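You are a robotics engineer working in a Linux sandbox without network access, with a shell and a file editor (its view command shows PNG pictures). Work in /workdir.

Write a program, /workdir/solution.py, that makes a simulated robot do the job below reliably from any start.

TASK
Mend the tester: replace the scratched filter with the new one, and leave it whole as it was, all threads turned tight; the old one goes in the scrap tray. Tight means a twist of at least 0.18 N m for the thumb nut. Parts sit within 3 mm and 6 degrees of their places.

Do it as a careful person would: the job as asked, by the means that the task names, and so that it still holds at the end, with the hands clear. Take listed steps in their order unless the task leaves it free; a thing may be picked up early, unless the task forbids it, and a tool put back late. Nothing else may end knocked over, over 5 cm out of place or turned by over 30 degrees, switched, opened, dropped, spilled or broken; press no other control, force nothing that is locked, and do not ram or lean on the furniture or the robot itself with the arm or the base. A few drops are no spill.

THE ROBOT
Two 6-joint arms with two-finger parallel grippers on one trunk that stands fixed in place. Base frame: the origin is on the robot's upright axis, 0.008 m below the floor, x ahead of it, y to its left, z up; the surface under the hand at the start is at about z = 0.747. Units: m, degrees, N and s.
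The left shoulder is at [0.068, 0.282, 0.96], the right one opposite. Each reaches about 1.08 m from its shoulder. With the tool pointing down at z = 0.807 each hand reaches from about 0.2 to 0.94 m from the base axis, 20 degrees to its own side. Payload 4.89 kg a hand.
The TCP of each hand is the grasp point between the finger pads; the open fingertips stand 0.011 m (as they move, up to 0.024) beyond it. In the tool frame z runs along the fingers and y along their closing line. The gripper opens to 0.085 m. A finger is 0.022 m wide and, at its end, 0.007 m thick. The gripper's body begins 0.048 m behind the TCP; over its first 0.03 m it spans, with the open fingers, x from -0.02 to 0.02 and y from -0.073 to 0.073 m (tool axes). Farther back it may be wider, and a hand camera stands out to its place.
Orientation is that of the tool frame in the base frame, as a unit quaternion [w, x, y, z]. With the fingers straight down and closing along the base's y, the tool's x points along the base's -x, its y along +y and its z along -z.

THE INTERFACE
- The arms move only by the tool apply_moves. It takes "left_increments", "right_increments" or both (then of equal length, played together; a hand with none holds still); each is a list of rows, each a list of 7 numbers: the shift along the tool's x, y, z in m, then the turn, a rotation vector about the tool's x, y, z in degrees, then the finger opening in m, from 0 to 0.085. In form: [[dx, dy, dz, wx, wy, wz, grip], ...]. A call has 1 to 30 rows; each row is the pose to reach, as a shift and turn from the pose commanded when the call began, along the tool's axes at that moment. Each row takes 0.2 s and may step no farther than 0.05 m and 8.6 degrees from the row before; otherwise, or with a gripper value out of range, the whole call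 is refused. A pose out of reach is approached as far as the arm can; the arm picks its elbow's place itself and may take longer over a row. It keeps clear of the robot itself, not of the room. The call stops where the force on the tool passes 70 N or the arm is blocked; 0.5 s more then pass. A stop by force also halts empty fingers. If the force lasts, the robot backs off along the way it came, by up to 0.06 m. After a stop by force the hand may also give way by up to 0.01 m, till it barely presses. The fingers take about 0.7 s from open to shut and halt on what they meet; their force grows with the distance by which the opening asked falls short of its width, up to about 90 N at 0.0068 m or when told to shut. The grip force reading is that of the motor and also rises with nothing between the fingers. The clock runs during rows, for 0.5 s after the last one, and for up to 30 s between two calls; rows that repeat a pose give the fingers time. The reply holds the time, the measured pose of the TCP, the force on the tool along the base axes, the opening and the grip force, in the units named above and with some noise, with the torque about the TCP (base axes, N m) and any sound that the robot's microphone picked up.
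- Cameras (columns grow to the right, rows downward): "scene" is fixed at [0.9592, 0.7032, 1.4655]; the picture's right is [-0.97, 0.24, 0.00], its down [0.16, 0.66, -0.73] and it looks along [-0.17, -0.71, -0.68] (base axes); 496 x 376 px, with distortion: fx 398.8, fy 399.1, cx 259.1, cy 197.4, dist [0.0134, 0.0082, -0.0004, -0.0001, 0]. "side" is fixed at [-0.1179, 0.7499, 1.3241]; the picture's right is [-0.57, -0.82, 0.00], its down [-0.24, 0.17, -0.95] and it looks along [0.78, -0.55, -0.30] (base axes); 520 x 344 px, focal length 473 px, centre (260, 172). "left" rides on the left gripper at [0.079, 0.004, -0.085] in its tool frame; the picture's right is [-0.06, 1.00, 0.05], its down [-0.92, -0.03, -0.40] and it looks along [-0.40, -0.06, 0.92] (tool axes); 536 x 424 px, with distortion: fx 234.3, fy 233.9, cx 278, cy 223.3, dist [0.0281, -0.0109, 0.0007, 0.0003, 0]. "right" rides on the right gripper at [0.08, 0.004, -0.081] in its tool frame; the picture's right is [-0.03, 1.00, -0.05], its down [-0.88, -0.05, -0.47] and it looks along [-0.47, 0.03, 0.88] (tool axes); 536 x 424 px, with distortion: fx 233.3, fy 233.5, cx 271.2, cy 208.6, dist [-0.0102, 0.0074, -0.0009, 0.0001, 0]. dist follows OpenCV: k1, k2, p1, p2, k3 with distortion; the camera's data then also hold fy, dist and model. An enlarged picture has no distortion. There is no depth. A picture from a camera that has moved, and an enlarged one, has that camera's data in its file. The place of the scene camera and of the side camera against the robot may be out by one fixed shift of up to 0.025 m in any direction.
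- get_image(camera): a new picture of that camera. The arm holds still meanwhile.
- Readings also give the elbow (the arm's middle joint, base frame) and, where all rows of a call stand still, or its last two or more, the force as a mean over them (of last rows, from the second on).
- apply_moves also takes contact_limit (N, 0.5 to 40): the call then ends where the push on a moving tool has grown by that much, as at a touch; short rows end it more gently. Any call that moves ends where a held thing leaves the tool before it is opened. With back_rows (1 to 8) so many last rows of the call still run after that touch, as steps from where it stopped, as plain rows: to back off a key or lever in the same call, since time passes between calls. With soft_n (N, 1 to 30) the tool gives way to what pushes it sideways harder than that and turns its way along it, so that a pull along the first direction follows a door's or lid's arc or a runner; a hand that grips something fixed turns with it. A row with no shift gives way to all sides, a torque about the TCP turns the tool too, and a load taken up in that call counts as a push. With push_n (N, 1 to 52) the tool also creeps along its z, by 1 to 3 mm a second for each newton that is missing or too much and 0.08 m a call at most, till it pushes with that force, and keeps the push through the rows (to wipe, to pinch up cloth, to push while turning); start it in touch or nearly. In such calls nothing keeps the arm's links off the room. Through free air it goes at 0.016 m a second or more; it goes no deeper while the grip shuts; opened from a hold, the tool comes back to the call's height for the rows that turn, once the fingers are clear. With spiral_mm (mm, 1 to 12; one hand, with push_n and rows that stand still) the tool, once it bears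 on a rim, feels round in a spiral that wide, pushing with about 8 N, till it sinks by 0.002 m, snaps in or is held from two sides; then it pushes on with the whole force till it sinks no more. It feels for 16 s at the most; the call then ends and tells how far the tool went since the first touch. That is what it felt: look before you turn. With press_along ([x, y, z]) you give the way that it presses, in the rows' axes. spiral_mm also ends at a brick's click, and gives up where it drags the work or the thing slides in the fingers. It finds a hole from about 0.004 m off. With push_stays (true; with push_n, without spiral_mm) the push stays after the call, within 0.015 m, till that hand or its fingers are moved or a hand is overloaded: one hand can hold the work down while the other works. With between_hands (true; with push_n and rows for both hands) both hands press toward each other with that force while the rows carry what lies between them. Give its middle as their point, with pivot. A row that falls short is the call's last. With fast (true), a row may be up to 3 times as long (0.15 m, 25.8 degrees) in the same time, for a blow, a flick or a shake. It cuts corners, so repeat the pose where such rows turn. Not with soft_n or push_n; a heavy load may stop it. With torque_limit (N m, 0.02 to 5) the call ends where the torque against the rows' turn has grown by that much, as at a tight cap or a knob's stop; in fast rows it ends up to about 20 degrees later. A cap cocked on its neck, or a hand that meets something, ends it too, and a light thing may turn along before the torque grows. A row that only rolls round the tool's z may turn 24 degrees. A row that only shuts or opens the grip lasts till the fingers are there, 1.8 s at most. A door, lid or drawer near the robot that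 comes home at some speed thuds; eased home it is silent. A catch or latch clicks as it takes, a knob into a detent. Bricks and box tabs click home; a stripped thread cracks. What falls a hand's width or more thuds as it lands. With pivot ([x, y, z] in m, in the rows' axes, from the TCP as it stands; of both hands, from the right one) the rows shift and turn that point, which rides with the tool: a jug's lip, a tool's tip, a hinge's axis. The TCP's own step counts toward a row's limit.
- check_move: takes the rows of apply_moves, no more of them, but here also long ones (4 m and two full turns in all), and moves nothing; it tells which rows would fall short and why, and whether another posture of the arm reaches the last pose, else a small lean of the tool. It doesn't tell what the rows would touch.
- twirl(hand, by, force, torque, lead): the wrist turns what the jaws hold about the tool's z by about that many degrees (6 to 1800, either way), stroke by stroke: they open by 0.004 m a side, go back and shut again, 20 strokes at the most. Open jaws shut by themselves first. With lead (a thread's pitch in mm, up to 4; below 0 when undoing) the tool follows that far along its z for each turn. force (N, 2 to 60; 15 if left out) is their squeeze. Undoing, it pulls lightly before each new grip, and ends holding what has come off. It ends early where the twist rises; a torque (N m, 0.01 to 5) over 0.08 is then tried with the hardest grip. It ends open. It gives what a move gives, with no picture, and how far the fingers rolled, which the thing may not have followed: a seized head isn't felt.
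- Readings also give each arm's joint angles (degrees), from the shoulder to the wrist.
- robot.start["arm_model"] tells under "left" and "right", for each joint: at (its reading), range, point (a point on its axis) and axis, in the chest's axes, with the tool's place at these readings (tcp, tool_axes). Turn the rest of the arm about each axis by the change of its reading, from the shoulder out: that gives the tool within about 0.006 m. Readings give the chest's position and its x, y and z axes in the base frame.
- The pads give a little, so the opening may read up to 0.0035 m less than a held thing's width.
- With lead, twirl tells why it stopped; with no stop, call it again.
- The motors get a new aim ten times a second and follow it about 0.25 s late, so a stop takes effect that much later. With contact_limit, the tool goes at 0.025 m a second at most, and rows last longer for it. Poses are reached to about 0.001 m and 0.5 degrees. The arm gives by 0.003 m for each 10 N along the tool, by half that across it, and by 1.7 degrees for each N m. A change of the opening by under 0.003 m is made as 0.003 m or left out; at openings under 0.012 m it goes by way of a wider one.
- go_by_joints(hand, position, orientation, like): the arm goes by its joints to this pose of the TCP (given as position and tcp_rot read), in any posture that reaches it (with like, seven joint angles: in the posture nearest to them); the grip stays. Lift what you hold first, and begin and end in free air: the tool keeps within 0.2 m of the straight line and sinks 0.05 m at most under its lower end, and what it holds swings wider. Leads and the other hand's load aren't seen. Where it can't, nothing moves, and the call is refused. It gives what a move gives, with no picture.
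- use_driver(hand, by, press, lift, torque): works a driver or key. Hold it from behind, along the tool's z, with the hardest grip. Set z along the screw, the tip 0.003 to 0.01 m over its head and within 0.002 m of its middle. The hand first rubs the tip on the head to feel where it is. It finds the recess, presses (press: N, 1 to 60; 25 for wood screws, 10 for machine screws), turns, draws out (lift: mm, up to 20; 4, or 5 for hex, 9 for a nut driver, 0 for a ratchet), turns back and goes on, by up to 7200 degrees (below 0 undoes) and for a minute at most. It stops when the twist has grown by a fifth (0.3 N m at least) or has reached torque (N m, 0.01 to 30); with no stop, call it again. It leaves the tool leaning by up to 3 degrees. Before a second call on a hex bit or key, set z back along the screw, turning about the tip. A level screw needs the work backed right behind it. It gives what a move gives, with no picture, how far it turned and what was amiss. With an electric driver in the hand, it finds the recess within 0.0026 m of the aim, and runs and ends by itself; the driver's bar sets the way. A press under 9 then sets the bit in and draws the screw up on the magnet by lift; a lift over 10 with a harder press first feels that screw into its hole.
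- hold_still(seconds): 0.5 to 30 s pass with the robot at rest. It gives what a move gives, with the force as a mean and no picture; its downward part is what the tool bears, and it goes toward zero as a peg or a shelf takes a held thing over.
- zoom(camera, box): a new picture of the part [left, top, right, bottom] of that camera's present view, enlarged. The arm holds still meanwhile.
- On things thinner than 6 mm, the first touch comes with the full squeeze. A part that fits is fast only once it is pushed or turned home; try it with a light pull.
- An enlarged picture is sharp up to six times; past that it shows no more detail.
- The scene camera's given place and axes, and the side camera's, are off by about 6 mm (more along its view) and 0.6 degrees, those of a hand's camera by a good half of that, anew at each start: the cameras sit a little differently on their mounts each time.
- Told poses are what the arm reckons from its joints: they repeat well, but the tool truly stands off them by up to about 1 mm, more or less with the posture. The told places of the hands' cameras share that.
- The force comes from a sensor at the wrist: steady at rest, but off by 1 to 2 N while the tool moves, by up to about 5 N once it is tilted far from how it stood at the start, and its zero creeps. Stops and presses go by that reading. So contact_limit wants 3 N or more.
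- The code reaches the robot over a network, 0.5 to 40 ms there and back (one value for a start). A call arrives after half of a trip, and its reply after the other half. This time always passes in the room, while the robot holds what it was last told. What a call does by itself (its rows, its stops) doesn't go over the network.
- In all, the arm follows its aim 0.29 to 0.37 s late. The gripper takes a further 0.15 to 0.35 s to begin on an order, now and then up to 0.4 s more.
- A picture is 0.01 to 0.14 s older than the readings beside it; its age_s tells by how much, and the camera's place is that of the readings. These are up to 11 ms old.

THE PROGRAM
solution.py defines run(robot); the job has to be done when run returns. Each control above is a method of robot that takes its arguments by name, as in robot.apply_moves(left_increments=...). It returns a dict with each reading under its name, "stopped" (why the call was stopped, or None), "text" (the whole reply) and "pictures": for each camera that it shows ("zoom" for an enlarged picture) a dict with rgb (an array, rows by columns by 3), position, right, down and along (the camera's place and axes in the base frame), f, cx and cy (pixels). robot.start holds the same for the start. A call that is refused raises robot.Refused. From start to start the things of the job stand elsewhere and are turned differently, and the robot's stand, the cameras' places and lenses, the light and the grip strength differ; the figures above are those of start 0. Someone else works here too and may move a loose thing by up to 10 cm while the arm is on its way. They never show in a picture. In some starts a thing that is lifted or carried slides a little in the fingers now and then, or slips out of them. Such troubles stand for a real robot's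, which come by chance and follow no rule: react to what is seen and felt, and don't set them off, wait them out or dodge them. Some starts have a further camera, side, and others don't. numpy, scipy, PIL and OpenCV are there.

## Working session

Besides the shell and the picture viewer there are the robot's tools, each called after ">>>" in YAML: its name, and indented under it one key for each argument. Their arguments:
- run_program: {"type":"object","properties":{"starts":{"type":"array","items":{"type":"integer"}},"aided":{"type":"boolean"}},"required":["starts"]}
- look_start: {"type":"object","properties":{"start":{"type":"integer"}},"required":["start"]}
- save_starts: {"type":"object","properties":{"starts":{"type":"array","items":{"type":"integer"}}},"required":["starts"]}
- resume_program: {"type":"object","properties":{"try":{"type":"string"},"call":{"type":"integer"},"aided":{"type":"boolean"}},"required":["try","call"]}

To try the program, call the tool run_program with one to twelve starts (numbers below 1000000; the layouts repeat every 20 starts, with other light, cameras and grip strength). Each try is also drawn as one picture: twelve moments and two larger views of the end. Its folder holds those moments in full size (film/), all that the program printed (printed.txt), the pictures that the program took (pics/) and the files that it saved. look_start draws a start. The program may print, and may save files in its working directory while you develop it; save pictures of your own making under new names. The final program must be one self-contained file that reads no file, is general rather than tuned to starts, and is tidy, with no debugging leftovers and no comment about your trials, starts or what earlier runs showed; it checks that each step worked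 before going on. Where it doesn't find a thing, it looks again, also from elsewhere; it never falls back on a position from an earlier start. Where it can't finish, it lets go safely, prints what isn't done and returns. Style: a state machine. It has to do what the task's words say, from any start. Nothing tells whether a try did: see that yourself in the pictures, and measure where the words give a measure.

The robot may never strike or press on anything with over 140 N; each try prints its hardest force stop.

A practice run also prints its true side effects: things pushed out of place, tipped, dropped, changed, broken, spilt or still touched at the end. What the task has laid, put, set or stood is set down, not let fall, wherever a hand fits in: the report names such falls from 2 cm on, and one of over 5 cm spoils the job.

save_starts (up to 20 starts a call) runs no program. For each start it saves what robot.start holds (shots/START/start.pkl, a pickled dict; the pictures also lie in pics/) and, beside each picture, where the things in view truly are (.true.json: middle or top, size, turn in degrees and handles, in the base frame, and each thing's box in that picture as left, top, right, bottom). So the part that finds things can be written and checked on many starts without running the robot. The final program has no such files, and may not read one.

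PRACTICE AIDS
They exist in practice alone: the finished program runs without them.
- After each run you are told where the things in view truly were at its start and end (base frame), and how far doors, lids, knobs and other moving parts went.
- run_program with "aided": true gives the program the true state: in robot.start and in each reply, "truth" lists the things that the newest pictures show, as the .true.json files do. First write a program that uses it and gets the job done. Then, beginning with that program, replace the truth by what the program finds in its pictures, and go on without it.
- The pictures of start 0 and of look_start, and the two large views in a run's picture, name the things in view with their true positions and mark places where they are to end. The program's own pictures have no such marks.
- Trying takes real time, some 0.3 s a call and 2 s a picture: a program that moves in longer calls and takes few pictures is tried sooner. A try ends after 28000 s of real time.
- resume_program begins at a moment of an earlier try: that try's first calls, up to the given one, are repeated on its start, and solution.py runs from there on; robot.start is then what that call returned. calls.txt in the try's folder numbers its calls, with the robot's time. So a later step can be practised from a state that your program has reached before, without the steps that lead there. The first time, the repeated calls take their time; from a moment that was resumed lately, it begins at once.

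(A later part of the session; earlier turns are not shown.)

```bash
cd /workdir && awk '/^STATE TIGHTEN/{p=1} /^STATE RELEASE/{if(p)exit} p' runs/023_start100/log.txt | cut -c1-220 | head -60; cat dev/env.py; cat dev/hook.py
```

```text
STATE TIGHTEN thumb nut @493
   #494 t=827.8 l n=1 [0.0 0.0 0.0|0 0 0|33.4] 865.1 57.7 891.5 F -0.34 0.09 0.93 Tz 0.0 w 33.6 0.0 j -10
   #495 t=828.6 l n=1 [0.0 0.0 0.0|0 0 0|33.4] 865.1 57.7 891.6 F -0.32 0.08 0.93 Tz 0.0 w 33.6 0.0 j -10
   #496 t=830.5 l n=1 [0.0 0.0 0.0|0 0 0|16.4] 865.1 57.7 891.6 F -0.27 0.05 1.03 Tz -0.01 w 24.8 55.0 j -10
   #497 t=831.5 l n=2 [0.0 0.0 7.0|0 0 0|16.4] 865.0 57.7 891.6 F -2.0 0.8 12.9 Tz -0.02 w 24.8 54.7 j -10
   #498 t=832.3 l n=1 [0.0 0.0 0.0|0 0 2|16.4] 865.0 57.7 891.6 F -2.3 1.1 12.4 Tz 0.08 w 24.8 54.5 j -11
   #499 t=833.0 l n=1 [0.0 0.0 0.0|0 0 2|16.4] 865.1 57.7 891.6 F -3.1 1.4 11.5 Tz 0.07 w 24.4 54.8 j -12
   #500 t=833.9 l n=1 [0.0 0.0 0.0|0 0 2|16.4] 865.1 57.7 891.5 F -2.6 1.4 11.3 Tz 0.09 w 24.4 54.3 j -14
   #501 t=834.7 l n=1 [0.0 0.0 0.0|0 0 2|16.4] 865.1 57.6 891.5 F -3.2 1.0 11.9 Tz 0.08 w 24.4 54.4 j -15
   #502 t=835.5 l n=1 [0.0 0.0 0.0|0 0 2|16.4] 865.1 57.7 891.5 F -2.9 1.3 12.4 Tz 0.1 w 24.4 54.1 j -16
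   #503 t=836.2 l n=1 [0.0 0.0 0.0|0 0 2|16.4] 865.1 57.6 891.5 F -2.7 1.0 11.5 Tz 0.11 w 24.4 53.8 j -18
   #504 t=837.0 l n=1 [0.0 0.0 0.0|0 0 2|16.4] 865.2 57.6 891.4 F -3.1 0.6 11.9 Tz 0.11 w 24.4 54.4 j -20
   #505 t=837.8 l n=1 [0.0 0.0 0.0|0 0 2|16.4] 865.2 57.6 891.4 F -3.2 1.5 11.6 Tz 0.15 w 24.4 54.2 j -21
   #506 t=838.6 l n=1 [0.0 0.0 0.0|0 0 2|16.4] 865.3 57.6 891.4 F -2.9 1.1 11.5 Tz 0.16 w 24.4 54.1 j -23
   #507 t=839.3 l n=1 [0.0 0.0 0.0|0 0 2|16.4] 865.2 57.6 891.4 F -2.4 0.8 11.9 Tz 0.19 w 24.4 53.9 j -24
   #508 t=840.1 l n=1 [0.0 0.0 0.0|0 0 2|16.4] 865.3 57.6 891.3 F -2.4 1.1 11.4 Tz 0.22 w 24.4 53.9 j -26
   #509 t=840.9 l n=1 [0.0 0.0 0.0|0 0 2|16.4] 865.3 57.6 891.3 F -2.9 1.0 11.6 Tz 0.2 w 24.4 53.9 j -27
   #510 t=841.7 l n=1 [0.0 0.0 0.0|0 0 2|16.4] 865.3 57.6 891.3 F -2.6 0.9 11.9 Tz 0.25 w 24.4 54.3 j -28
   #511 t=842.4 l n=1 [0.0 0.0 0.0|0 0 2|16.4] 865.6 57.9 891.3 F -2.2 1.5 11.9 Tz 0.22 w 24.4 54.1 j -30
   #512 t=843.2 l n=1 [0.0 0.0 0.0|0 0 2|16.4] 865.5 57.9 891.2 F -2.3 1.2 12.0 Tz 0.26 w 24.4 54.0 j -32
   #513 t=844.0 l n=1 [0.0 0.0 0.0|0 0 2|16.4] 865.7 58.1 891.2 F -2.7 1.3 11.4 Tz 0.15 w 24.4 54.5 j -33
   #514 t=844.8 l n=1 [0.0 0.0 0.0|0 0 2|16.4] 865.6 57.9 891.2 F -0.3 1.1 11.9 Tz 0.21 w 24.4 54.4 j -34
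   #515 t=845.5 l n=1 [0.0 0.0 0.0|0 0 2|16.4] 865.9 58.4 891.2 F -1.5 2.5 12.3 Tz 0.16 w 24.4 54.5 j -36
   #516 t=846.3 l n=1 [0.0 0.0 0.0|0 0 2|16.4] 866.0 58.3 891.1 F -1.3 2.0 11.9 Tz 0.24 w 24.4 53.9 j -38
   #517 t=847.1 l n=1 [0.0 0.0 0.0|0 0 2|16.4] 866.2 58.3 891.1 F -0.6 2.3 11.8 Tz 0.2 w 24.4 53.9 j -39
   #518 t=847.9 l n=1 [0.0 0.0 0.0|0 0 2|16.4] 866.0 57.9 891.1 F -0.6 0.7 11.4 Tz 0.23 w 24.4 54.0 j -40
   #519 t=848.6 l n=1 [0.0 0.0 0.0|0 0 2|16.4] 865.7 57.7 891.3 F 0.7 0.0 11.6 Tz 0.25 w 24.4 54.0 j -42
   #520 t=849.5 l n=1 [0.0 0.0 0.0|0 0 2|16.4] 865.8 58.0 891.3 F 3.4 0.0 9.7 Tz 0.1 w 24.4 54.5 j -44
   #521 t=850.3 l n=1 [0.0 0.0 0.0|0 0 2|16.4] 865.7 57.7 891.2 F 0.4 0.5 9.6 Tz 0.18 w 24.4 54.1 j -45
   #522 t=851.1 l n=1 [0.0 0.0 0.0|0 0 2|16.4] 865.6 57.7 891.2 F -0.4 -0.4 9.2 Tz 0.31 w 24.4 54.5 j -47
   #523 t=851.8 l n=1 [0.0 0.0 0.0|0 0 2|16.4] 865.8 57.9 891.2 F -2.1 0.9 8.8 Tz 0.29 w 24.4 54.4 j -48
   #524 t=852.6 l n=1 [0.0 0.0 0.0|0 0 2|16.4] 865.6 57.6 891.2 F 0.2 1.2 9.3 Tz 0.25 w 24.4 54.4 j -50
   #525 t=853.4 l n=1 [0.0 0.0 0.0|0 0 2|16.4] 865.6 57.7 891.2 F 0.0 -0.4 9.9 Tz 0.3 w 24.4 54.4 j -51
twist 0.29 [([0.794, -0.023, 0.765], 43.0, 0), ([0.866, 0.058, 0.874], -140.0, 0)] [([0.891, 0.108, 0.818], -117.0, 0)]
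   #526 t=854.4 l n=2 [0.0 0.0 -6.0|0 0 0|16.4] 865.8 57.7 891.2 F -1.3 0.8 3.0 Tz 0.15 w 24.4 54.2 j -51
import glob,pickle,sys,json,time,os
exec(compile(''.join(open(f).read() for f in sorted(glob.glob('/workdir/src/[a-z]_*.py'))),'ALL','exec'))
open('/workdir/ALL','w').write(''.join(open(f).read() for f in sorted(glob.glob('/workdir/src/[a-z]_*.py'))))
np.set_printoptions(suppress=True,linewidth=200,precision=4)
def note(*a): print(*a)
def load(run):
    out=[]
    with open(f'/workdir/runs/{run}/rec.pkl','rb') as f:
        while True:
            try: n,kw,o=pickle.load(f)
            except Exception: break
            out.append((n,kw,o))
    return out
def pic(o,c=None):
    p=dict(o['pictures'][c] if c else list(o['pictures'].values())[0])
    if p['rgb'].ndim<3: p['rgb']=cv2.imdecode(p['rgb'],1)
    return p
def toolpose(o,h):
    w,x,y,z=o[h+'_tcp_rot']; return Pose(o[h+'_position'],Rotation.from_quat([x,y,z,w]).as_matrix())
def draw(view,bodies,others=(),k=2,gamma=0.7,cols=[(255,0,255),(0,255,255),(255,255,0),(255,80,0)]):
    im=cv2.resize((255*(view.rgb/255)**gamma).astype(np.uint8),None,fx=k,fy=k,interpolation=cv2.INTER_CUBIC)
    for i,b in enumerate(bodies):
        P,_=view.edges_of(b,[x for x in list(bodies)+list(others)+view.near if x is not b])
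        for u,v in (view.project(b.place(P))+0.5)*k-0.5: cv2.circle(im,(int(round(u*16)),int(round(v*16))),10 if k>1 else 1,cols[i%len(cols)],-1,cv2.LINE_AA if k>1 else 8,4)
    return im
def mont(ims,nc,name='/workdir/dev/a.png'):
    H=max(i.shape[0] for i in ims);W=max(i.shape[1] for i in ims)
    M=np.zeros((H*((len(ims)+nc-1)//nc),W*nc,3),np.uint8)
    for i,im in enumerate(ims): M[i//nc*H:i//nc*H+im.shape[0],i%nc*W:i%nc*W+im.shape[1]]=im
    cv2.imwrite(name,M[...,::-1])
def layout(n):
    T={}
    for f in glob.glob(f'/workdir/shots/{n%20}/pics/*.true.json')+glob.glob(f'/workdir/shots/{n%20+20}/pics/*.true.json'):
        for t in json.load(open(f))['things']: T.setdefault(t['name'],t)
    return T
def startviews(n):
    s=pickle.load(open(f'/workdir/shots/{n}/start.pkl','rb'))
    return [View(s['pictures'][h],None,[Body('hand',Shape(hand_shape(85).solids[:-1]),toolpose(s,h),skin=-2)]) for h in('left','right')]
import io
class Run:
    def __init__(s,name):
        s.name=name; s.L=load(name); s.calls={}; R={}
        first=sorted(glob.glob('/workdir/runs/*_'+name.split('_')[1]+'/rec.pkl'))
        s.start=[o for o in (pickle.load(open(f,'rb'))[2] for f in first) if 'arm_model' in o and o['clock']==0][-1]; R=dict(s.start)
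        for n,kw,o in s.L:
            R={**R,**o}; s.calls[o['n']]=(n,kw,R)
        s.S=[]
        with open(f'/workdir/runs/{name}/snap.pkl','rb') as f:
            while True:
                try: s.S.append(pickle.load(f))
                except Exception: break
    def job(s,n,before=False):
        e=([x for x in s.S if x[0]<n][-1:] if before else [x for x in s.S if x[0]>=n][:1]) or s.S[-1:]
        class R: start=s.calls[n][2]
        link=Link(R)
        class U(pickle.Unpickler):
            def persistent_load(_,p): return link if p[0]=='link' else None if p[0]=='view' else globals()[p[1]]
        j=U(io.BytesIO(e[0][2])).load()
        for h in j.hands:
            h.first_view=View(pic(s.start,h.side))
            if h.load: h.load.pose=h.pose@h.hold
        return j
    def view(s,n,job=None):
        _,kw,o=s.calls[n]; j=job or s.job(n)
        return [h for h in j.hands if h.side==kw['camera']][0].view(pic(o))
    def pics(s): return [n for n,c in s.calls.items() if c[0] in('zoom','get_image')]
    def show(s,n,k=1,over=True,before=False):
        j=s.job(n,before); v=s.view(n,j); im=draw(v,j.bench.things()+[j.bench.board] if over and j.bench else [],k=k)
        cv2.putText(im,f'{s.name} #{n}',(4,14),0,0.45,(255,255,0)); return im

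# ======== development wrapper ========
import pickle as _pk, time as _tm, traceback as _tb, io as _io, base64 as _b64, zlib as _z
np.set_printoptions(suppress=True,linewidth=250,precision=4,legacy='1.25')
_LOG=open('log.txt','w'); _SNAP=open('snap.pkl','wb')
class _P(_pk.Pickler):
    def persistent_id(s,o):
        if isinstance(o,Link): return ('link',)
        if isinstance(o,View): return ('view',)
        if isinstance(o,type) and globals().get(o.__name__) is o: return ('g',o.__name__)
        if isinstance(o,Shape):
            for k,v in globals().items():
                if v is o: return ('g',k)
def _restore(data,link):
    class U(_pk.Unpickler):
        def persistent_load(s,p): return link if p[0]=='link' else None if p[0]=='view' else globals()[p[1]]
    return U(_io.BytesIO(data)).load()
def _brief(x):
    if isinstance(x,list) and x and isinstance(x[0],dict): return [(t.get('centre',t.get('top')),t.get('yaw'),t.get('tilt')) for t in x]
    return x
def note(*a):
    if a[0]=='STATE':
        job=a[-1]; b=_io.BytesIO(); _P(b).dump(job); _pk.dump((REC.n,a[1],b.getvalue()),_SNAP); _SNAP.flush(); a=a[:-1]+(f'@{REC.n}',)
        if REC.truth and job.part and a[1] in('GRASP','CHOOSE','RECOVER','SET_DOWN','INSERT'):
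            ts=REC.things(job.part.name)
            if ts:
                t=min(ts,key=lambda t:norm(job.part.middle-t['centre'])); a+=('err',((job.part.middle-t['centre'])*1e3).round(1),'tilt',t['tilt'])
    print(*map(_brief,a),file=_LOG,flush=True)
class _Rec:
    def __init__(s,robot):
        s._r=robot; s.start=robot.start; s.Refused=robot.Refused; s.n=0; s.truth=robot.start.get('truth')
        s.f=open('rec.pkl','wb'); s._dump('start',{},robot.start); s.t0=_tm.time()
    def _dump(s,name,kw,o):
        o=dict(o); o['n']=s.n; o.pop('text',None)
        if 'pictures' in o: o['pictures']={c:{**p,'rgb':cv2.imencode('.jpg',np.ascontiguousarray(p['rgb']),[cv2.IMWRITE_JPEG_QUALITY,96,cv2.IMWRITE_JPEG_SAMPLING_FACTOR,cv2.IMWRITE_JPEG_SAMPLING_FACTOR_444])[1]} for c,p in o['pictures'].items()}
        _pk.dump((name,kw,o),s.f); s.f.flush()
    def things(s,name): return [t for t in (s.truth or []) if t['name']==name]
    def __getattr__(s,name):
        def f(**kw):
            if s.n>1400 or _tm.time()-s.t0>9000: raise RuntimeError('dev cap')
            try: o=getattr(s._r,name)(**kw)
            except s.Refused as e:
                s.n+=1; note('   REFUSED',name,e); s._dump(name,kw,{'refused':str(e)}); raise
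            s.n+=1; s._dump(name,kw,o)
            if o.get('truth'): s.truth=o['truth']
            if name in('zoom','get_image'): note(f'   #{s.n} {name}',*kw.values()); return o
            h=kw.get('hand') or ('left' if 'left_increments' in kw else 'right')
            rows=kw.get(h+'_increments',[[0]*7]); r=rows[-1]
            ex={k:v for k,v in o.items() if not k.startswith(('left','right','chest','stopped ')) and k not in('text','pictures','truth','clock') and v is not None}
            note(f"   #{s.n} t={o['clock']} {h[0]} n={len(rows)} [{r[0]*1e3:.1f} {r[1]*1e3:.1f} {r[2]*1e3:.1f}|{r[3]:.0f} {r[4]:.0f} {r[5]:.0f}|{r[6]*1e3:.1f}]",
                 *[f'{k[:4]}={v}' for k,v in kw.items() if 'incr' not in k],'%.1f %.1f %.1f'%tuple(np.array(o[h+'_position'])*1e3),'F',*o.get(h+'_mean force',o[h+'_contact_force']),'Tz',o[h+'_ft_torque'][2],'w',round(o[h+'_width']*1e3,1),o[h+'_gripper_force'],'j',round(o[h+'_joint angles'][6]),*[f'{k}:{str(v)[11:18]+str(v)[29:75] if k=="stopped" else str(v)[:60]}' for k,v in ex.items()])
            return o
        return f
_run=run
def run(robot):
    global REC
    REC=_Rec(robot)
    try:
        if 'RESUME' in globals():
            n,state,data,start=_pk.loads(_z.decompress(_b64.b64decode(RESUME))); REC.n=n
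            for p in start['pictures'].values(): p['rgb']=cv2.imdecode(p['rgb'],1)
            REC.start={**start,**robot.start,'pictures':start['pictures']}; link=Link(REC); job=_restore(data,link)
            for h in job.hands: h.first_view=View(start['pictures'][h.side])
            fresh=Job(REC)
            for k,v in vars(fresh).items(): vars(job).setdefault(k,v)
            job.link=link
            if 'experiment' in globals(): experiment(job)
            else: job.run(State[state])
        else: _run(REC)
    except Exception:
        note(_tb.format_exc()); print(_tb.format_exc()[-600:])
    note('real time',round(_tm.time()-REC.t0),'cpu',round(_tm.process_time()))
```

```bash
cd /workdir && grep -n "STATE\|TROUBLE\|^plan" runs/023_start105/log.txt | sed -n '60,140p' | cut -c1-220
```

```text
427:plan left BENCH [ 0.      0.     25.4742] (-26.419664910380675, array([0., 0., 0.])) (15.563762919862114, array([0., 0., 0.])) [0.6876 0.0269 0.741 ]
444:STATE GRASP scratched filter @245 err [-0.2  0.2 -0.5] tilt 0
450:STATE PRY scratched filter @250
462:STATE LIFT scratched filter @260
465:STATE CARRY scratched filter @262
479:STATE SET_DOWN scratched filter @266 err [-0.2 -0.  -0.1] tilt 1
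484:STATE RELEASE scratched filter @269
487:STATE VERIFY scratched filter @271
491:STATE CHOOSE scratched filter @273 err [-0.5 -0.1 -0.1] tilt 0
492:STATE APPROACH scratched filter @273
493:plan right TRAY [ 0.      0.     25.4742] (-1.5049101635031263, array([0., 0., 0.])) (28.408584803364846, array([0., 0., 0.])) [ 0.9114 -0.1547  0.7558]
517:STATE CHOOSE scratched filter @286 err [ 60.5 -73.1  -0.1] tilt 0
518:STATE SEARCH scratched filter @286
538:STATE CHOOSE scratched filter @304 err [ 0.4  0.2 -0.3] tilt 0
539:STATE APPROACH scratched filter @304
540:plan right TRAY [ 0.      0.     25.4742] (-2.9689065328684308, array([0., 0., 0.])) (28.408584803364846, array([0., 0., 0.])) [ 0.9114 -0.1547  0.7558]
553:STATE GRASP scratched filter @307 err [ 0.9  0.3 -0.3] tilt 0
559:STATE LIFT scratched filter @312
561:STATE CARRY scratched filter @313
576:STATE SET_DOWN scratched filter @318 err [ 0.1  0.2 -0.5] tilt 0
581:STATE RELEASE scratched filter @321
584:STATE VERIFY scratched filter @323
590:STATE CHOOSE scratched filter @326 err [ 0.2 -0.3 -0.3] tilt 0
591:STATE APPROACH new filter @326
592:plan left SEAT [ 0.      0.     26.8531] (-133.82055619825817, array([0., 0., 0.])) (-41.32084861586662, array([0., 0., 0.])) [0.8479 0.06   0.7836]
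607:STATE GRASP new filter @332 err [-0.2  0.3 -0.3] tilt 0
613:STATE LIFT new filter @337
615:TROUBLE the new filter did not come free
616:STATE RECOVER new filter @338 err [-0.2  0.3 -0.3] tilt 0
620:STATE CHOOSE new filter @341 err [-0.7  0.3 29.9] tilt 0
621:STATE SEARCH new filter @341
641:STATE CHOOSE new filter @359 err [ 0.2 -0.3 -0.4] tilt 0
642:STATE APPROACH new filter @359
643:plan left SEAT [ 0.      0.     26.8531] (81.3584913551772, array([0., 0., 0.])) (-41.32084861586662, array([0., 0., 0.])) [0.8479 0.06   0.7836]
655:STATE GRASP new filter @362 err [ 0.7 -0.3 -0.4] tilt 0
661:STATE LIFT new filter @367
663:TROUBLE the new filter did not come free
664:STATE RECOVER new filter @368 err [-0.3 -0.3 -0.4] tilt 0
668:STATE CHOOSE new filter @371 err [-0.3 -0.1 29.6] tilt 0
669:STATE SEARCH new filter @371
687:STATE CHOOSE new filter @387 err [-0.3 -0.2 -1. ] tilt 0
688:STATE APPROACH new filter @387
689:plan left SEAT [ 0.      0.     26.8531] (83.21098940417346, array([0., 0., 0.])) (-41.32084861586662, array([0., 0., 0.])) [0.8479 0.06   0.7836]
701:STATE GRASP new filter @390 err [-0.4 -0.1 -1. ] tilt 0
707:STATE LIFT new filter @395
709:STATE CARRY new filter @396
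723:STATE INSERT new filter @401 err [ 0.   0.3 -1.2] tilt 0
734:STATE RELEASE new filter @408
737:STATE VERIFY new filter @410
744:STATE CHOOSE new filter @413 err [-0.1 -0.3 -0.5] tilt 0
745:STATE APPROACH stage plate @413
746:plan left SEAT [ 0.      0.     15.2501] (-84.91913570062407, array([0., 0., 0.])) (-71.41457045697092, array([0., 0., 0.])) [0.8479 0.0601 0.7957]
758:STATE GRASP stage plate @417 err [-0.2 -0.3 -0.4] tilt 0
764:STATE LIFT stage plate @422
766:STATE CARRY stage plate @423
779:STATE INSERT stage plate @428 err [ 0.1 -0.6 -0.6] tilt 0
809:TROUBLE the stage plate does not go into its place
810:STATE RECOVER stage plate @449 err [-74.8   0.1  99.7] tilt 0
820:STATE CHOOSE stage plate @457 err [-0.5  0.8  1.6] tilt 0
821:STATE SEARCH stage plate @457
839:STATE CHOOSE stage plate @473 err [-0.6  0.4 -0.6] tilt 0
840:STATE APPROACH stage plate @473
841:plan left SEAT [ 0.      0.     15.2501] (-84.6671169102906, array([0., 0., 0.])) (-71.3224407958027, array([0., 0., 0.])) [0.8478 0.0601 0.7957]
850:STATE GRASP stage plate @475 err [-0.6  0.4 -0.6] tilt 0
856:STATE LIFT stage plate @480
858:STATE CARRY stage plate @481
881:STATE INSERT stage plate @489 err [ 0.5  0.1 -0.4] tilt 0
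894:STATE RELEASE stage plate @497
897:STATE VERIFY stage plate @499
904:STATE CHOOSE stage plate @502 err [ 0.3 -0.3 -0.3] tilt 0
905:STATE APPROACH spacer tube @502
906:plan left SEAT [ 0.     0.    45.097] (-44.409530473893284, array([0., 0., 0.])) (7.2342262559070605, array([0., 0., 0.])) [ 0.8496 -0.0023  0.8037]
918:STATE GRASP spacer tube @507 err [-0.  -0.1 -0.1] tilt 0
924:STATE LIFT spacer tube @512
926:STATE CARRY spacer tube @513
938:STATE INSERT spacer tube @518 err [ 0.3  0.3 -0. ] tilt 0
947:STATE RELEASE spacer tube @523
950:STATE VERIFY spacer tube @525
957:STATE CHOOSE spacer tube @528 err [ 0.1  0.1 -0.2] tilt 0
958:STATE APPROACH spacer tube @528
959:plan left SEAT [ 0.     0.    45.097] (-5.560898417216805, array([0., 0., 0.])) (-0.38038756562428944, array([0., 0., 0.])) [0.8436 0.116  0.8037]
```

```bash
cd /workdir && sed -n '605,620p;655,667p;701,722p;779,820p' runs/023_start105/log.txt | cut -c1-220
```

```text
   #332 zoom left [213, 180, 354, 291]
check new filter [-0.19  0.75  0.  ] 0.74 0.87 1.0
STATE GRASP new filter @332 err [-0.2  0.3 -0.3] tilt 0
   #333 t=587.0 l n=1 [0.0 0.0 0.0|0 0 0|59.2] 914.5 175.0 817.8 F 0.11 -0.28 0.6 Tz 0.02 w 59.7 0.1 j -134
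   #334 t=588.3 l n=3 [0.5 -0.7 29.0|-0 0 0|59.2] 914.8 175.6 788.2 F 0.1 0.1 0.4 Tz 0.0 w 59.7 0.0 j -134
   #335 t=589.5 l n=3 [0.1 -0.1 9.9|-0 0 0|59.2] cont=4.800000000000001 914.8 175.3 778.1 F 0.2 -0.5 0.3 Tz 0.01 w 59.7 0.0 j -134
   #336 t=590.8 l n=3 [0.0 0.0 0.0|0 0 0|59.2] 914.8 175.3 778.3 F 0.34 -0.32 0.4 Tz 0.01 w 59.7 0.0 j -134
   #337 t=592.2 l n=1 [0.0 0.0 0.0|0 0 0|45.7] 914.8 175.3 778.4 F 0.39 -0.36 0.62 Tz 0.0 w 51.3 39.4 j -134
STATE LIFT new filter @337
   #338 t=594.7 l n=8 [-0.0 -0.0 -30.0|-0 -0 0|45.7] cont=6.0 914.4 176.3 808.8 F 0.4 0.2 0.2 Tz -0.01 w 46.1 0.1 j -134 stopped:row 8 ( the held thing left the tool; the commanded p
TROUBLE the new filter did not come free
STATE RECOVER new filter @338 err [-0.2  0.3 -0.3] tilt 0
   #339 t=595.9 l n=3 [0.0 0.0 0.0|0 0 0|45.7] 914.4 176.3 808.8 F 0.14 -0.09 -0.02 Tz -0.01 w 46.1 0.1 j -134
   #340 t=597.4 l n=1 [0.0 0.0 0.0|0 0 0|59.2] 914.4 176.3 808.8 F 0.16 -0.08 -0.01 Tz -0.01 w 59.2 0.0 j -134
   #341 t=602.2 l n=21 [0.0 0.0 -98.4|0 0 -0|59.2] cont=7.0 914.3 176.1 906.6 F -0.2 0.2 -0.3 Tz 0.0 w 59.2 0.4 j -134
STATE CHOOSE new filter @341 err [-0.7  0.3 29.9] tilt 0
STATE GRASP new filter @362 err [ 0.7 -0.3 -0.4] tilt 0
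   #363 t=651.9 l n=1 [0.0 0.0 0.0|0 0 0|59.2] 915.3 175.9 817.5 F 0.64 -0.24 0.28 Tz 0.03 w 59.2 0.1 j 81
   #364 t=653.1 l n=3 [-0.0 -0.5 28.9|-0 -0 -0|59.2] 915.6 176.0 788.7 F 0.2 -0.1 0.4 Tz 0.0 w 59.2 0.1 j 81
   #365 t=654.6 l n=4 [0.1 -0.1 10.3|-0 0 -0|59.2] cont=4.800000000000001 915.3 175.8 778.3 F 0.5 0.1 0.5 Tz 0.03 w 59.2 0.1 j 81
   #366 t=655.9 l n=3 [0.0 0.0 0.0|0 0 0|59.2] 915.3 175.8 778.4 F 0.5 0.22 0.32 Tz 0.02 w 59.2 0.0 j 81
   #367 t=657.1 l n=1 [0.0 0.0 0.0|0 0 0|45.7] 915.3 175.8 778.6 F 0.46 0.26 0.45 Tz 0.02 w 51.3 36.7 j 81
STATE LIFT new filter @367
   #368 t=659.4 l n=8 [0.0 0.0 -30.0|-0 0 0|45.7] cont=6.0 915.7 175.9 808.7 F 0.6 -0.4 -0.4 Tz 0.0 w 46.1 0.0 j 81 stopped:row 8 ( the held thing left the tool; the commanded p
TROUBLE the new filter did not come free
STATE RECOVER new filter @368 err [-0.3 -0.3 -0.4] tilt 0
   #369 t=660.7 l n=3 [0.0 0.0 0.0|0 0 0|45.7] 915.7 175.9 808.5 F 0.56 -0.24 -0.36 Tz -0.01 w 46.1 0.0 j 81
   #370 t=661.9 l n=1 [0.0 0.0 0.0|0 0 0|59.2] 915.7 175.9 808.6 F 0.55 -0.24 -0.36 Tz -0.01 w 60.0 0.0 j 81
   #371 t=666.8 l n=21 [0.0 0.0 -98.3|0 0 0|59.2] cont=7.0 915.7 175.6 907.3 F 0.5 0.1 -0.4 Tz 0.0 w 60.0 0.1 j 81
STATE GRASP new filter @390 err [-0.4 -0.1 -1. ] tilt 0
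   #391 t=709.0 l n=1 [0.0 0.0 0.0|0 0 0|59.2] 916.0 175.4 817.6 F 0.28 -0.3 0.39 Tz 0.02 w 60.0 0.1 j 83
   #392 t=710.3 l n=3 [-0.2 0.1 29.2|0 -0 -0|59.2] 915.5 175.8 788.1 F 0.5 -0.2 0.3 Tz 0.04 w 60.0 0.1 j 83
   #393 t=711.7 l n=4 [-0.0 -0.0 10.1|0 -0 -0|59.2] cont=4.800000000000001 916.0 176.6 777.4 F 0.3 0.3 0.0 Tz 0.03 w 60.0 0.0 j 84
   #394 t=713.0 l n=3 [0.0 0.0 0.0|0 0 0|59.2] 916.1 175.7 777.8 F 0.35 0.24 0.11 Tz 0.03 w 60.0 0.1 j 84
   #395 t=714.2 l n=1 [0.0 0.0 0.0|0 0 0|45.7] 916.1 175.7 777.9 F 0.28 0.29 0.23 Tz 0.02 w 50.8 35.2 j 84
STATE LIFT new filter @395
   #396 t=716.5 l n=8 [-0.1 -0.0 -30.0|0 0 0|45.7] cont=6.0 915.8 176.2 807.4 F 0.2 0.4 -0.6 Tz -0.02 w 50.8 35.3 j 84
STATE CARRY new filter @396
   #397 t=718.5 l n=6 [-0.5 -0.1 -119.7|0 -0 -0|45.7] 915.5 176.8 927.6 F 0.5 0.3 -0.5 Tz 0.0 w 50.8 35.4 j 84
   #398 t=722.9 l n=19 [129.1 38.1 -0.9|0 0 133|45.7] 847.7 60.1 927.7 F 0.2 0.0 -0.3 Tz -0.01 w 50.8 34.8 j -41
   #399 t=724.2 l n=3 [-0.0 0.0 10.7|0 0 -0|45.7] 847.9 60.4 916.7 F 0.46 0.14 -0.25 Tz 0.02 w 50.8 35.4 j -41
   #400 get_image left
track scrap tray [-2.3 -1.6  0. ] 0.67 0.82 0.27
track thumb nut [ 0.2 -0.1  0. ] 0.89 0.99 1.0
track thumb nut [2.7 0.8 0. ] 0.54 0.48 0.22
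track eyepiece bridge [0. 0. 0.] 0.0 0.0 0.0
track spacer tube [0.2 0.1 0. ] 0.6 0.93 1.0
track spacer tube [-0.1 -0.2  0. ] 0.53 0.84 1.0
track stage plate [0. 0. 0.] 0.0 0.0 0.0
   #401 zoom left [199, 202, 376, 342]
hold new filter [-0.3 -0.4 -1.1] 0.5 0.71
STATE INSERT stage plate @428 err [ 0.1 -0.6 -0.6] tilt 0
   #429 t=767.2 l n=7 [0.2 -75.6 -0.5|-0 -0 0|49.7] 771.2 56.9 911.0 F 0.52 0.28 -1.21 Tz 0.01 w 55.1 42.2 j -70
   #430 zoom left [182, 77, 536, 357]
tester [847.8501  60.1039 751.8084] -87.06
tester [847.7871  60.1247 751.8084] -86.96 0.88
   #431 t=769.6 l n=8 [-0.3 75.9 13.7|0 0 -0|49.7] 847.7 59.7 897.0 F 0.3 0.0 -1.6 Tz 0.01 w 55.1 43.6 j -72
   #432 t=774.2 l n=20 [0.1 0.0 19.0|-0 0 -0|49.7] cont=3.0 847.4 60.4 878.5 F 0.5 0.3 -1.3 Tz 0.03 w 55.1 43.5 j -72
   #433 t=777.7 l n=14 [-0.1 0.1 60.2|0 0 -0|49.7] cont=4.800000000000001 848.1 60.1 818.0 F 0.5 -0.2 -1.4 Tz 0.03 w 55.1 43.5 j -72
   #434 t=780.2 l n=14 [-0.1 -0.1 12.0|-0 -0 -0|49.7] cont=3.0 847.8 60.1 813.4 F 0.3 0.2 0.9 Tz 0.0 w 55.1 43.1 j -72 stopped:row 10 : the force on the tool changed by as much as 
down [0.0003 0.2129 2.4124] -79.73327429505662
   #435 t=786.8 l n=30 [-0.0 0.0 -0.0|-0 0 0|49.7] push=3.0 pres=[-0.0015214659654461293, 0.0042045242120015884, 0.9999900035087687] 847.3 60.0 813.3 F 0.9 -0.6 2.9 Tz 0.02 w 55.1 43.7 j -72
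   #436 t=787.9 l n=2 [-0.1 -0.5 0.0|-0 -0 -0|49.7] 847.4 60.1 813.3 F 1.0 0.2 2.8 Tz 0.02 w 55.1 43.1 j -71
   #437 t=789.3 l n=9 [-0.0 -0.0 7.3|0 -0 0|49.7] cont=3.0 847.4 60.1 813.3 F 0.9 0.0 0.9 Tz -0.04 w 55.1 43.0 j -71 stopped:row 4 ( the force on the tool changed by as much as w
down [-0.3997  0.2129  2.3124] -79.8332742950566
   #438 t=796.0 l n=30 [-0.0 0.0 0.0|-0 -0 0|49.7] push=3.0 pres=[-0.001373314715956738, -0.0014532748158668828, 0.9999980009975025] 847.0 59.5 813.4 F 0.1 0.9 0.8 Tz 0.03 w 55.1 43.3 j -71
   #439 t=797.0 l n=2 [-0.6 -0.4 -0.0|0 -0 0|49.7] 846.8 59.7 813.4 F 2.1 2.4 -0.3 Tz 0.12 w 55.1 43.2 j -71
   #440 t=798.2 l n=9 [0.0 0.0 7.4|0 -0 -0|49.7] cont=3.0 846.7 59.7 813.4 F 1.2 0.3 -0.5 Tz 0.03 w 55.1 43.2 j -71 stopped:row 3 ( the force on the tool changed by as much as w
down [-1.0997 -0.1871  2.4124] -79.73327429505662
   #441 t=804.9 l n=30 [-0.0 0.0 0.0|-0 -0 0|49.7] push=3.0 pres=[-0.0013754209477809844, -0.0014513889652456318, 0.9999980008416458] 846.8 59.1 813.4 F 0.5 0.4 -0.2 Tz 0.01 w 55.1 43.4 j -71
   #442 t=805.9 l n=2 [-0.6 0.1 -0.0|0 -0 0|49.7] 846.8 59.0 813.4 F 0.4 -0.1 -0.5 Tz 0.0 w 55.1 43.6 j -71
   #443 t=807.0 l n=9 [0.0 -0.0 7.4|0 0 0|49.7] cont=3.0 846.8 59.1 813.4 F 0.5 0.3 1.2 Tz 0.04 w 55.1 43.6 j -71 stopped:row 3 ( the force on the tool changed by as much as w
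down [-0.9997 -0.7871  2.4124] -79.73327429505662
   #444 t=813.7 l n=30 [-0.0 0.0 0.0|0 -0 0|49.7] push=3.0 pres=[7.996001999000489e-05, -0.0028265867066466777, 0.9999960019990006] 846.8 58.1 813.0 F 0.4 0.0 0.5 Tz -0.03 w 55.1 44.0 j -71
   #445 t=814.8 l n=2 [-1.0 -0.1 -0.0|0 0 0|49.7] 847.1 58.1 813.1 F 0.8 1.8 0.3 Tz 0.0 w 55.1 42.9 j -71
   #446 t=815.9 l n=9 [0.0 -0.1 7.0|-0 0 -0|49.7] cont=3.0 846.9 58.1 813.2 F 0.7 0.9 0.7 Tz -0.01 w 55.1 43.4 j -71 stopped:row 3 ( the force on the tool changed by as much as w
down [-0.8997 -1.7871  2.2124] -79.93327429505659
   #447 t=822.6 l n=30 [-0.0 0.0 -0.0|0 0 0|49.7] push=3.0 pres=[0.0026912303081318744, 0.005722363404066437, 0.9999800057183644] 846.6 57.4 813.3 F -0.2 0.2 0.5 Tz 0.05 w 55.1 43.3 j -71
   #448 t=823.6 l n=2 [-0.7 -0.3 0.0|-0 0 -0|49.7] 846.6 57.3 813.3 F 0.6 0.4 -0.2 Tz 0.02 w 55.1 43.5 j -71
   #449 t=824.9 l n=9 [0.0 -0.0 7.3|0 0 -0|49.7] cont=3.0 846.2 56.7 813.2 F 0.2 0.8 0.6 Tz -0.01 w 55.1 43.1 j -71 stopped:row 4 ( the force on the tool changed by as much as w
down [-1.5997 -3.1871  2.2124] -79.93327429505659
TROUBLE the stage plate does not go into its place
STATE RECOVER stage plate @449 err [-74.8   0.1  99.7] tilt 0
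   #450 t=826.2 l n=3 [0.0 0.0 0.0|0 0 0|49.7] 846.3 56.6 813.2 F 0.42 0.5 0.09 Tz 0.02 w 55.1 43.2 j -71
   #451 zoom left [68, 89, 491, 424]
hold stage plate [ 0.3 -0.   2.1] 0.3 0.64
   #452 t=832.4 l n=24 [-0.2 0.2 -115.0|0 -0 -0|49.7] cont=7.0 846.9 56.8 928.0 F 0.4 0.4 -1.6 Tz -0.01 w 55.1 43.0 j -71
   #453 t=836.1 l n=15 [279.3 36.6 -0.2|0 0 -6|49.7] 868.5 337.5 927.9 F 0.4 0.47 -1.38 Tz 0.0 w 55.1 43.6 j -84
   #454 t=838.4 l n=8 [-0.2 0.1 111.0|0 -0 0|49.7] 868.6 337.7 816.7 F 0.52 0.18 -1.26 Tz 0.01 w 55.1 43.4 j -85
   #455 t=844.8 l n=30 [0.2 -0.3 43.7|0 -0 -0|49.7] cont=3.0 868.6 337.3 778.9 F -0.1 0.8 1.4 Tz 0.0 w 55.1 43.1 j -85 stopped:row 29 : the force on the tool changed by as much as 
   #456 t=846.4 l n=1 [0.0 0.0 0.0|0 0 0|63.2] 868.6 337.3 778.8 F 0.59 0.61 0.25 Tz 0.03 w 63.2 0.0 j -85
   #457 t=852.5 l n=27 [-0.1 -0.6 -127.5|-0 0 0|63.2] cont=7.0 868.0 337.5 906.2 F 0.6 0.2 -0.1 Tz 0.0 w 63.5 0.2 j -85
STATE CHOOSE stage plate @457 err [-0.5  0.8  1.6] tilt 0
```

```bash
cd /workdir && grep -n "#32[5-9] \|#33[0-9] \|#34[0-9] \|#35[0-9] \|#36[0-3] " -A1 runs/023_start106/log.txt | grep -v track | cut -c1-200 | head -70
```

```text
612:   #325 t=579.0 r n=9 [-0.0 -0.0 39.0|0 0 -0|25.6] cont=4.800000000000001 591.6 -103.8 803.7 F -0.4 -0.1 0.2 Tz -0.01 w 25.5 0.0 j -3
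613:   #326 t=580.4 r n=3 [0.0 0.0 0.0|0 0 0|25.6] 591.6 -103.8 803.8 F -0.48 -0.12 0.23 Tz -0.01 w 25.5 0.0 j -3
614:   #327 t=581.9 r n=1 [0.0 0.0 0.0|0 0 0|12.1] 591.6 -103.7 803.7 F -0.4 -0.28 0.27 Tz -0.01 w 16.8 32.0 j -3
615-STATE LIFT spacer tube @327
616:   #328 t=584.2 r n=8 [-0.0 0.0 -30.0|0 -0 -0|12.1] cont=6.0 591.4 -103.8 834.0 F -0.5 -0.6 -0.4 Tz -0.01 w 16.8 32.8 j -3
617-STATE CARRY spacer tube @328
618:   #329 t=586.3 r n=6 [0.3 0.1 -100.1|0 0 0|12.1] 591.3 -103.4 933.8 F -0.3 0.0 -0.1 Tz -0.02 w 16.8 32.6 j -3
619:   #330 t=588.6 r n=8 [-111.7 -51.5 -7.3|-0 -0 -3|12.1] 714.1 -111.9 941.0 F -0.48 0.0 -0.06 Tz 0.0 w 16.8 32.6 j -9
620:   #331 get_image right
--
626:   #332 zoom right [193, 203, 353, 330]
627-hold spacer tube [ 1.3 -0.   1.2] 4.0 0.71
628:   #333 t=590.5 r n=4 [0.1 -0.0 -1.2|-0 -4 -0|12.1] 713.8 -112.2 942.2 F -0.49 -0.32 0.04 Tz -0.02 w 16.8 32.7 j -9
629:   #334 get_image right
--
635:   #335 zoom right [191, 199, 354, 327]
636-hold spacer tube [-0.4  0.1  2.2] 1.9 0.89
--
638:   #336 zoom right [224, 97, 446, 273]
639-tester [705.6154 -54.0964 758.9716] -81.65
--
641:   #337 t=592.2 r n=3 [1.1 -0.4 8.0|0 -0 -0|12.1] 713.9 -111.9 936.9 F -1.3 -0.8 5.7 Tz 0.0 w 16.8 32.7 j -9
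642:   #338 t=593.6 r n=21 [1.3 0.0 19.0|0 -0 -0|12.1] cont=3.0 713.8 -112.0 936.9 F -0.5 -0.2 1.1 Tz 0.0 w 16.8 32.6 j -9 stopped:row 4 (: the force on the tool changed by as much as 
643-down [ 0.2047  0.6976 80.3385] 6.855307947740363
644:   #339 t=600.3 r n=30 [-0.0 -0.0 0.0|0 0 0|12.1] push=3.0 pres=[0.06588703279244525, -0.0028653495796520153, 0.9978229746210464] 713.5 -112.9 937.1 F -0.3 -0.6 2.9 Tz 0.01 w 16.8 32.9 j -9
645:   #340 t=601.5 r n=2 [0.6 -0.7 -0.0|0 -0 -0|12.1] 713.0 -113.1 936.9 F -0.4 0.5 2.9 Tz 0.0 w 16.8 32.5 j -9
646:   #341 t=602.9 r n=24 [1.4 0.0 22.0|-0 0 0|12.1] cont=3.0 713.0 -113.1 936.9 F -0.2 -0.6 0.8 Tz 0.0 w 16.8 32.7 j -9 stopped:row 4 (: the force on the tool changed by as much as 
647-down [-0.5953 -0.4024 80.3385] 6.855307947740363
648:   #342 t=609.6 r n=30 [-0.0 -0.0 0.0|0 0 0|12.1] push=3.0 pres=[0.07011752938234558, 0.006527631907976993, 0.9975173793448362] 712.1 -113.8 935.7 F -3.4 0.6 2.7 Tz 0.0 w 16.8 32.4 j -9
649:   #343 t=610.8 r n=2 [1.1 -0.3 -0.1|-0 0 0|12.1] 711.6 -114.7 934.3 F -2.5 0.3 -0.6 Tz 0.0 w 16.8 32.4 j -9
650:   #344 t=614.1 r n=22 [1.2 0.1 20.3|0 -0 -0|12.1] cont=3.0 711.4 -114.5 924.6 F -1.1 -0.9 0.8 Tz 0.01 w 16.8 32.8 j -9 stopped:row 14 ): the force on the tool changed by as much as
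651-down [-2.1953 -1.8024 68.0385] -5.444692052259614
652:   #345 t=620.9 r n=30 [-0.0 -0.0 0.0|0 0 0|12.1] push=3.0 pres=[0.0701844554280212, -0.003953687658674963, 0.9975261954305611] 711.9 -114.3 911.0 F -2.8 0.7 2.3 Tz 0.02 w 16.8 32.4 j -9
653:   #346 t=622.0 r n=2 [-0.5 -0.0 0.0|0 0 -0|12.1] 711.7 -114.1 909.8 F -4.2 -1.0 1.0 Tz 0.01 w 16.8 32.5 j -9
654:   #347 t=624.9 r n=11 [3.3 0.0 47.3|0 -0 0|12.1] cont=4.800000000000001 712.6 -113.5 863.6 F -0.7 3.0 2.9 Tz 0.01 w 16.8 32.8 j -9
655:   #348 t=626.2 r n=14 [0.8 0.0 12.0|0 -0 0|12.1] cont=3.0 712.5 -113.5 863.6 F -0.9 -0.2 0.9 Tz -0.01 w 16.8 32.2 j -9 stopped:row 4 (: the force on the tool changed by as much as 
656-down [-1.0953 -0.8024  7.0385] -66.44469205225955
657:   #349 t=633.0 r n=30 [-0.0 -0.0 0.0|0 0 0|12.1] push=3.0 pres=[0.06938273901126647, -3.79982140839355e-05, 0.9975901132646766] 712.3 -113.9 863.6 F 0.5 2.0 2.4 Tz 0.0 w 16.8 32.5 j -9
658:   #350 t=634.1 r n=2 [0.3 -0.3 -0.0|-0 0 -0|12.1] 712.4 -114.0 863.6 F 0.9 2.4 2.6 Tz 0.0 w 16.8 32.6 j -9
659:   #351 t=635.0 r n=1 [0.0 0.0 0.0|0 -0 0|12.1] cont=4.800000000000001 712.4 -114.0 863.6 F 0.79 2.26 2.48 Tz 0.0 w 16.8 32.8 j -9
660:   #352 t=636.3 r n=13 [0.8 0.0 12.0|-0 0 0|12.1] cont=3.0 712.4 -114.0 863.6 F 0.7 -0.4 1.1 Tz -0.01 w 16.8 32.6 j -9 stopped:row 4 (: the force on the tool changed by as much as 
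661-down [-1.1953 -1.3024  7.0385] -66.44469205225955
662:   #353 t=643.1 r n=30 [-0.0 -0.0 0.0|0 0 0|12.1] push=3.0 pres=[0.07093469372654616, 0.0023217608586315643, 0.9974782597392468] 711.8 -114.7 863.4 F -1.5 1.9 2.7 Tz 0.01 w 16.8 32.9 j -9
663:   #354 t=644.2 r n=2 [0.8 -0.4 -0.1|-0 0 -0|12.1] 711.7 -114.7 863.4 F 1.6 3.0 2.0 Tz 0.0 w 16.8 32.8 j -10
664:   #355 t=645.6 r n=13 [0.8 -0.0 11.8|0 -0 -0|12.1] cont=3.0 711.6 -114.7 863.4 F 0.6 0.4 1.0 Tz 0.0 w 16.8 33.0 j -10 stopped:row 4 (: the force on the tool changed by as much as 
665-down [-1.9953 -2.0024  6.8385] -66.64469205225964
--
668:   #356 t=647.0 r n=3 [0.0 0.0 0.0|0 0 0|12.1] 711.6 -114.7 863.4 F 2.21 2.09 0.1 Tz 0.0 w 16.8 33.2 j -10
669:   #357 zoom right [191, 199, 354, 328]
670-hold spacer tube [ 0.1 -0.   2.6] 0.8 0.97
671:   #358 t=652.0 r n=21 [-6.7 0.2 -99.2|0 -0 -0|12.1] cont=7.0 710.7 -115.1 962.6 F -0.1 -0.2 -0.5 Tz -0.02 w 16.8 33.2 j -10
672:   #359 t=654.4 r n=8 [106.1 58.7 -7.0|0 -1 3|12.1] 590.6 -104.3 962.5 F 0.12 -0.49 -0.22 Tz 0.0 w 16.8 32.7 j -3
673:   #360 t=656.8 r n=8 [9.0 0.1 109.5|-0 -0 -0|12.1] 590.4 -103.8 853.5 F 0.01 -0.64 0.21 Tz 0.0 w 16.8 32.8 j -3
674:   #361 t=663.6 r n=30 [3.6 0.1 43.4|-0 0 0|12.1] cont=3.0 590.3 -104.2 812.0 F 0.2 -0.6 0.7 Tz 0.02 w 16.8 32.7 j -3 stopped:row 30 ): the force on the tool changed by as much as
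675:   #362 t=664.9 r n=1 [0.0 0.0 0.0|0 0 0|25.6] 590.3 -104.2 812.1 F 0.17 -0.48 0.27 Tz 0.01 w 26.0 0.1 j -3
676:   #363 t=670.3 r n=23 [-8.9 0.1 -106.4|0 -0 -0|25.6] cont=7.0 589.8 -104.2 918.7 F -0.1 -0.7 -0.1 Tz 0.0 w 26.0 0.1 j -3
677-STATE CHOOSE spacer tube @363 err [-1.9 -1.9  4.1] tilt 0
```

```bash
cd /workdir && cat dev/t_hold.py; grep -h "^hold" runs/02[13]_start*/log.txt | awk '{print $2,$3}' | sort | uniq -c; grep -h "^hold spacer" runs/023_start*/log.txt
```

```text
exec(open('/workdir/dev/env.py').read())
import re
rows=[]
for d in sorted(glob.glob('/workdir/runs/0*_start*')):
    name=os.path.basename(d)
    if int(name[:3]) not in (16,18,19,20,21) and int(name[:3])<22: continue
    try: r=Run(name)
    except Exception as e: continue
    log=open(d+'/log.txt').read().split('\n')
    for i,l in enumerate(log):
        m=re.match(r'STATE INSERT (.*) @(\d+)',l)
        if not m or not log[i-1].startswith('hold'): continue
        n=int(m[2]); hold=np.array(re.search(r'\[(.*)\]',log[i-1])[1].split(),float)
        k=i+1
        while k<len(log)-1 and not log[k].startswith('STATE'): k+=1
        downs=[np.array(re.search(r'\[(.*)\]',x)[1].split(),float) for x in log[i:k] if x.startswith('down')]
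        if not downs: continue
        S=r.S; r.S=[s for s in S if s[0]==n and s[1]=='INSERT']; j=r.job(n); r.S=S; j2=r.job(n+1)
        p=j.part; R=j.hand.pose.R
        T=r.calls[n][2].get('truth') or []
        ts=[t for t in T if t['name']==p.name]
        if not ts: continue
        t=min(ts,key=lambda t:norm(p.middle-t['centre'])); perr=(t['centre']-p.middle)*1e3
        nz=([q for q in range(n+1,n+5) if r.calls[q][0] in('zoom','get_image')] or [n])[0]
        tb=[t for t in r.calls[nz][2]['truth'] if t['name']=='tester base']
        if not tb: continue
        berr=(np.array(tb[0]['centre'])-j2.bench.base.middle)*1e3
        mis=(perr-berr)@R
        rows.append((name,n,p.name,hold,mis,len(downs),downs[-1]@R))
pickle.dump(rows,open('/workdir/dev/holds.pkl','wb'))
for nm in ('thumb nut','spacer tube','new filter','stage plate','eyepiece bridge'):
    Q=[q for q in rows if q[2]==nm and norm(q[4])<6]; H=np.array([q[3] for q in Q]); M=np.array([q[4] for q in Q])
    print(nm,len(Q),'pecks',np.bincount([q[5] for q in Q])[1:],'hold mean',H.mean(0).round(2),'sd',H.std(0).round(2),'mis mean',M.mean(0).round(2),'sd',M.std(0).round(2),'slope',np.polyfit(H[:,0],M[:,0],1).round(2),'corr',np.corrcoef(H[:,0],M[:,0])[0,1].round(2))
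    for q in Q:
        if q[5]>2: print('    ',q[0],q[1],q[3],q[4].round(1),q[5],q[6].round(1))
     35 eyepiece bridge
     15 new filter
     29 scratched filter
     70 spacer tube
     41 stage plate
     69 thumb nut
hold spacer tube [-0.1 -0.  -0.2] 0.1 1.0
hold spacer tube [0.  0.  0.2] 0.0 0.74
hold spacer tube [-0.  -0.1 -0.5] 0.1 0.95
hold spacer tube [0.1 0.3 1.1] 0.1 1.0
hold spacer tube [ 0.2 -0.   0.5] 0.3 1.0
hold spacer tube [-0.2  0.1 -0.3] 0.1 1.0
hold spacer tube [-0.2 -0.1 -0. ] 0.4 0.95
hold spacer tube [ 0.2  0.3 -0.3] 0.2 0.88
hold spacer tube [-0.1  0.  -0.4] 0.3 0.96
hold spacer tube [ 0.1 -0.1  0.1] 0.6 1.0
hold spacer tube [ 0.   0.2 -0.1] 0.3 1.0
hold spacer tube [ 0.1  0.1 -0. ] 0.3 0.93
hold spacer tube [-0.3 -0.3  0.1] 0.5 1.0
hold spacer tube [ 0.1 -0.1  0.8] 0.1 0.97
hold spacer tube [-0.2 -0.2 -0.2] 0.3 0.92
hold spacer tube [-0.1 -0.2 -0.1] 0.1 0.96
hold spacer tube [-0.1  0.   0.4] 0.4 1.0
hold spacer tube [ 0.3 -0.1  0.1] 0.5 0.87
hold spacer tube [-0.2  0.1  0.3] 0.3 0.96
hold spacer tube [0.1 0.1 0.8] 0.0 1.0
hold spacer tube [ 0.  -0.3  0.6] 0.0 1.0
hold spacer tube [-0.3 -0.3  0.3] 0.7 0.87
hold spacer tube [ 0.3 -0.   0.7] 0.2 0.88
hold spacer tube [-0.2 -0.1 -0.2] 0.4 0.96
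hold spacer tube [-0.   0.1 -0.9] 0.3 0.96
hold spacer tube [ 0.2 -0.  -0.1] 0.0 1.0
hold spacer tube [ 1.3 -0.   1.2] 4.0 0.71
hold spacer tube [-0.4  0.1  2.2] 1.9 0.89
hold spacer tube [ 0.1 -0.   2.6] 0.8 0.97
hold spacer tube [ 0.   0.  -0.7] 0.0 0.84
hold spacer tube [ 0.3  0.1 -0.2] 0.2 0.92
hold spacer tube [-0.2 -0.1  0.1] 0.5 1.0
hold spacer tube [-0.1  0.   0. ] 0.2 1.0
hold spacer tube [ 0.  -0.1  0.8] 0.1 0.96
hold spacer tube [ 0.3 -0.   0.8] 0.4 0.92
hold spacer tube [0.3 0.1 0.3] 0.4 0.87
hold spacer tube [ 0.2  0.2 -0.3] 0.4 0.82
hold spacer tube [0.1 0.  0.1] 0.2 0.86
hold spacer tube [ 0.2  0.2 -0. ] 0.3 0.91
hold spacer tube [-0.2  0.1 -0.4] 0.4 0.95
hold spacer tube [-0.1  0.2  0.6] 0.3 0.91
hold spacer tube [ 0.1 -0.   0.5] 0.1 0.91
hold spacer tube [0.1 0.1 0.5] 0.2 0.91
```

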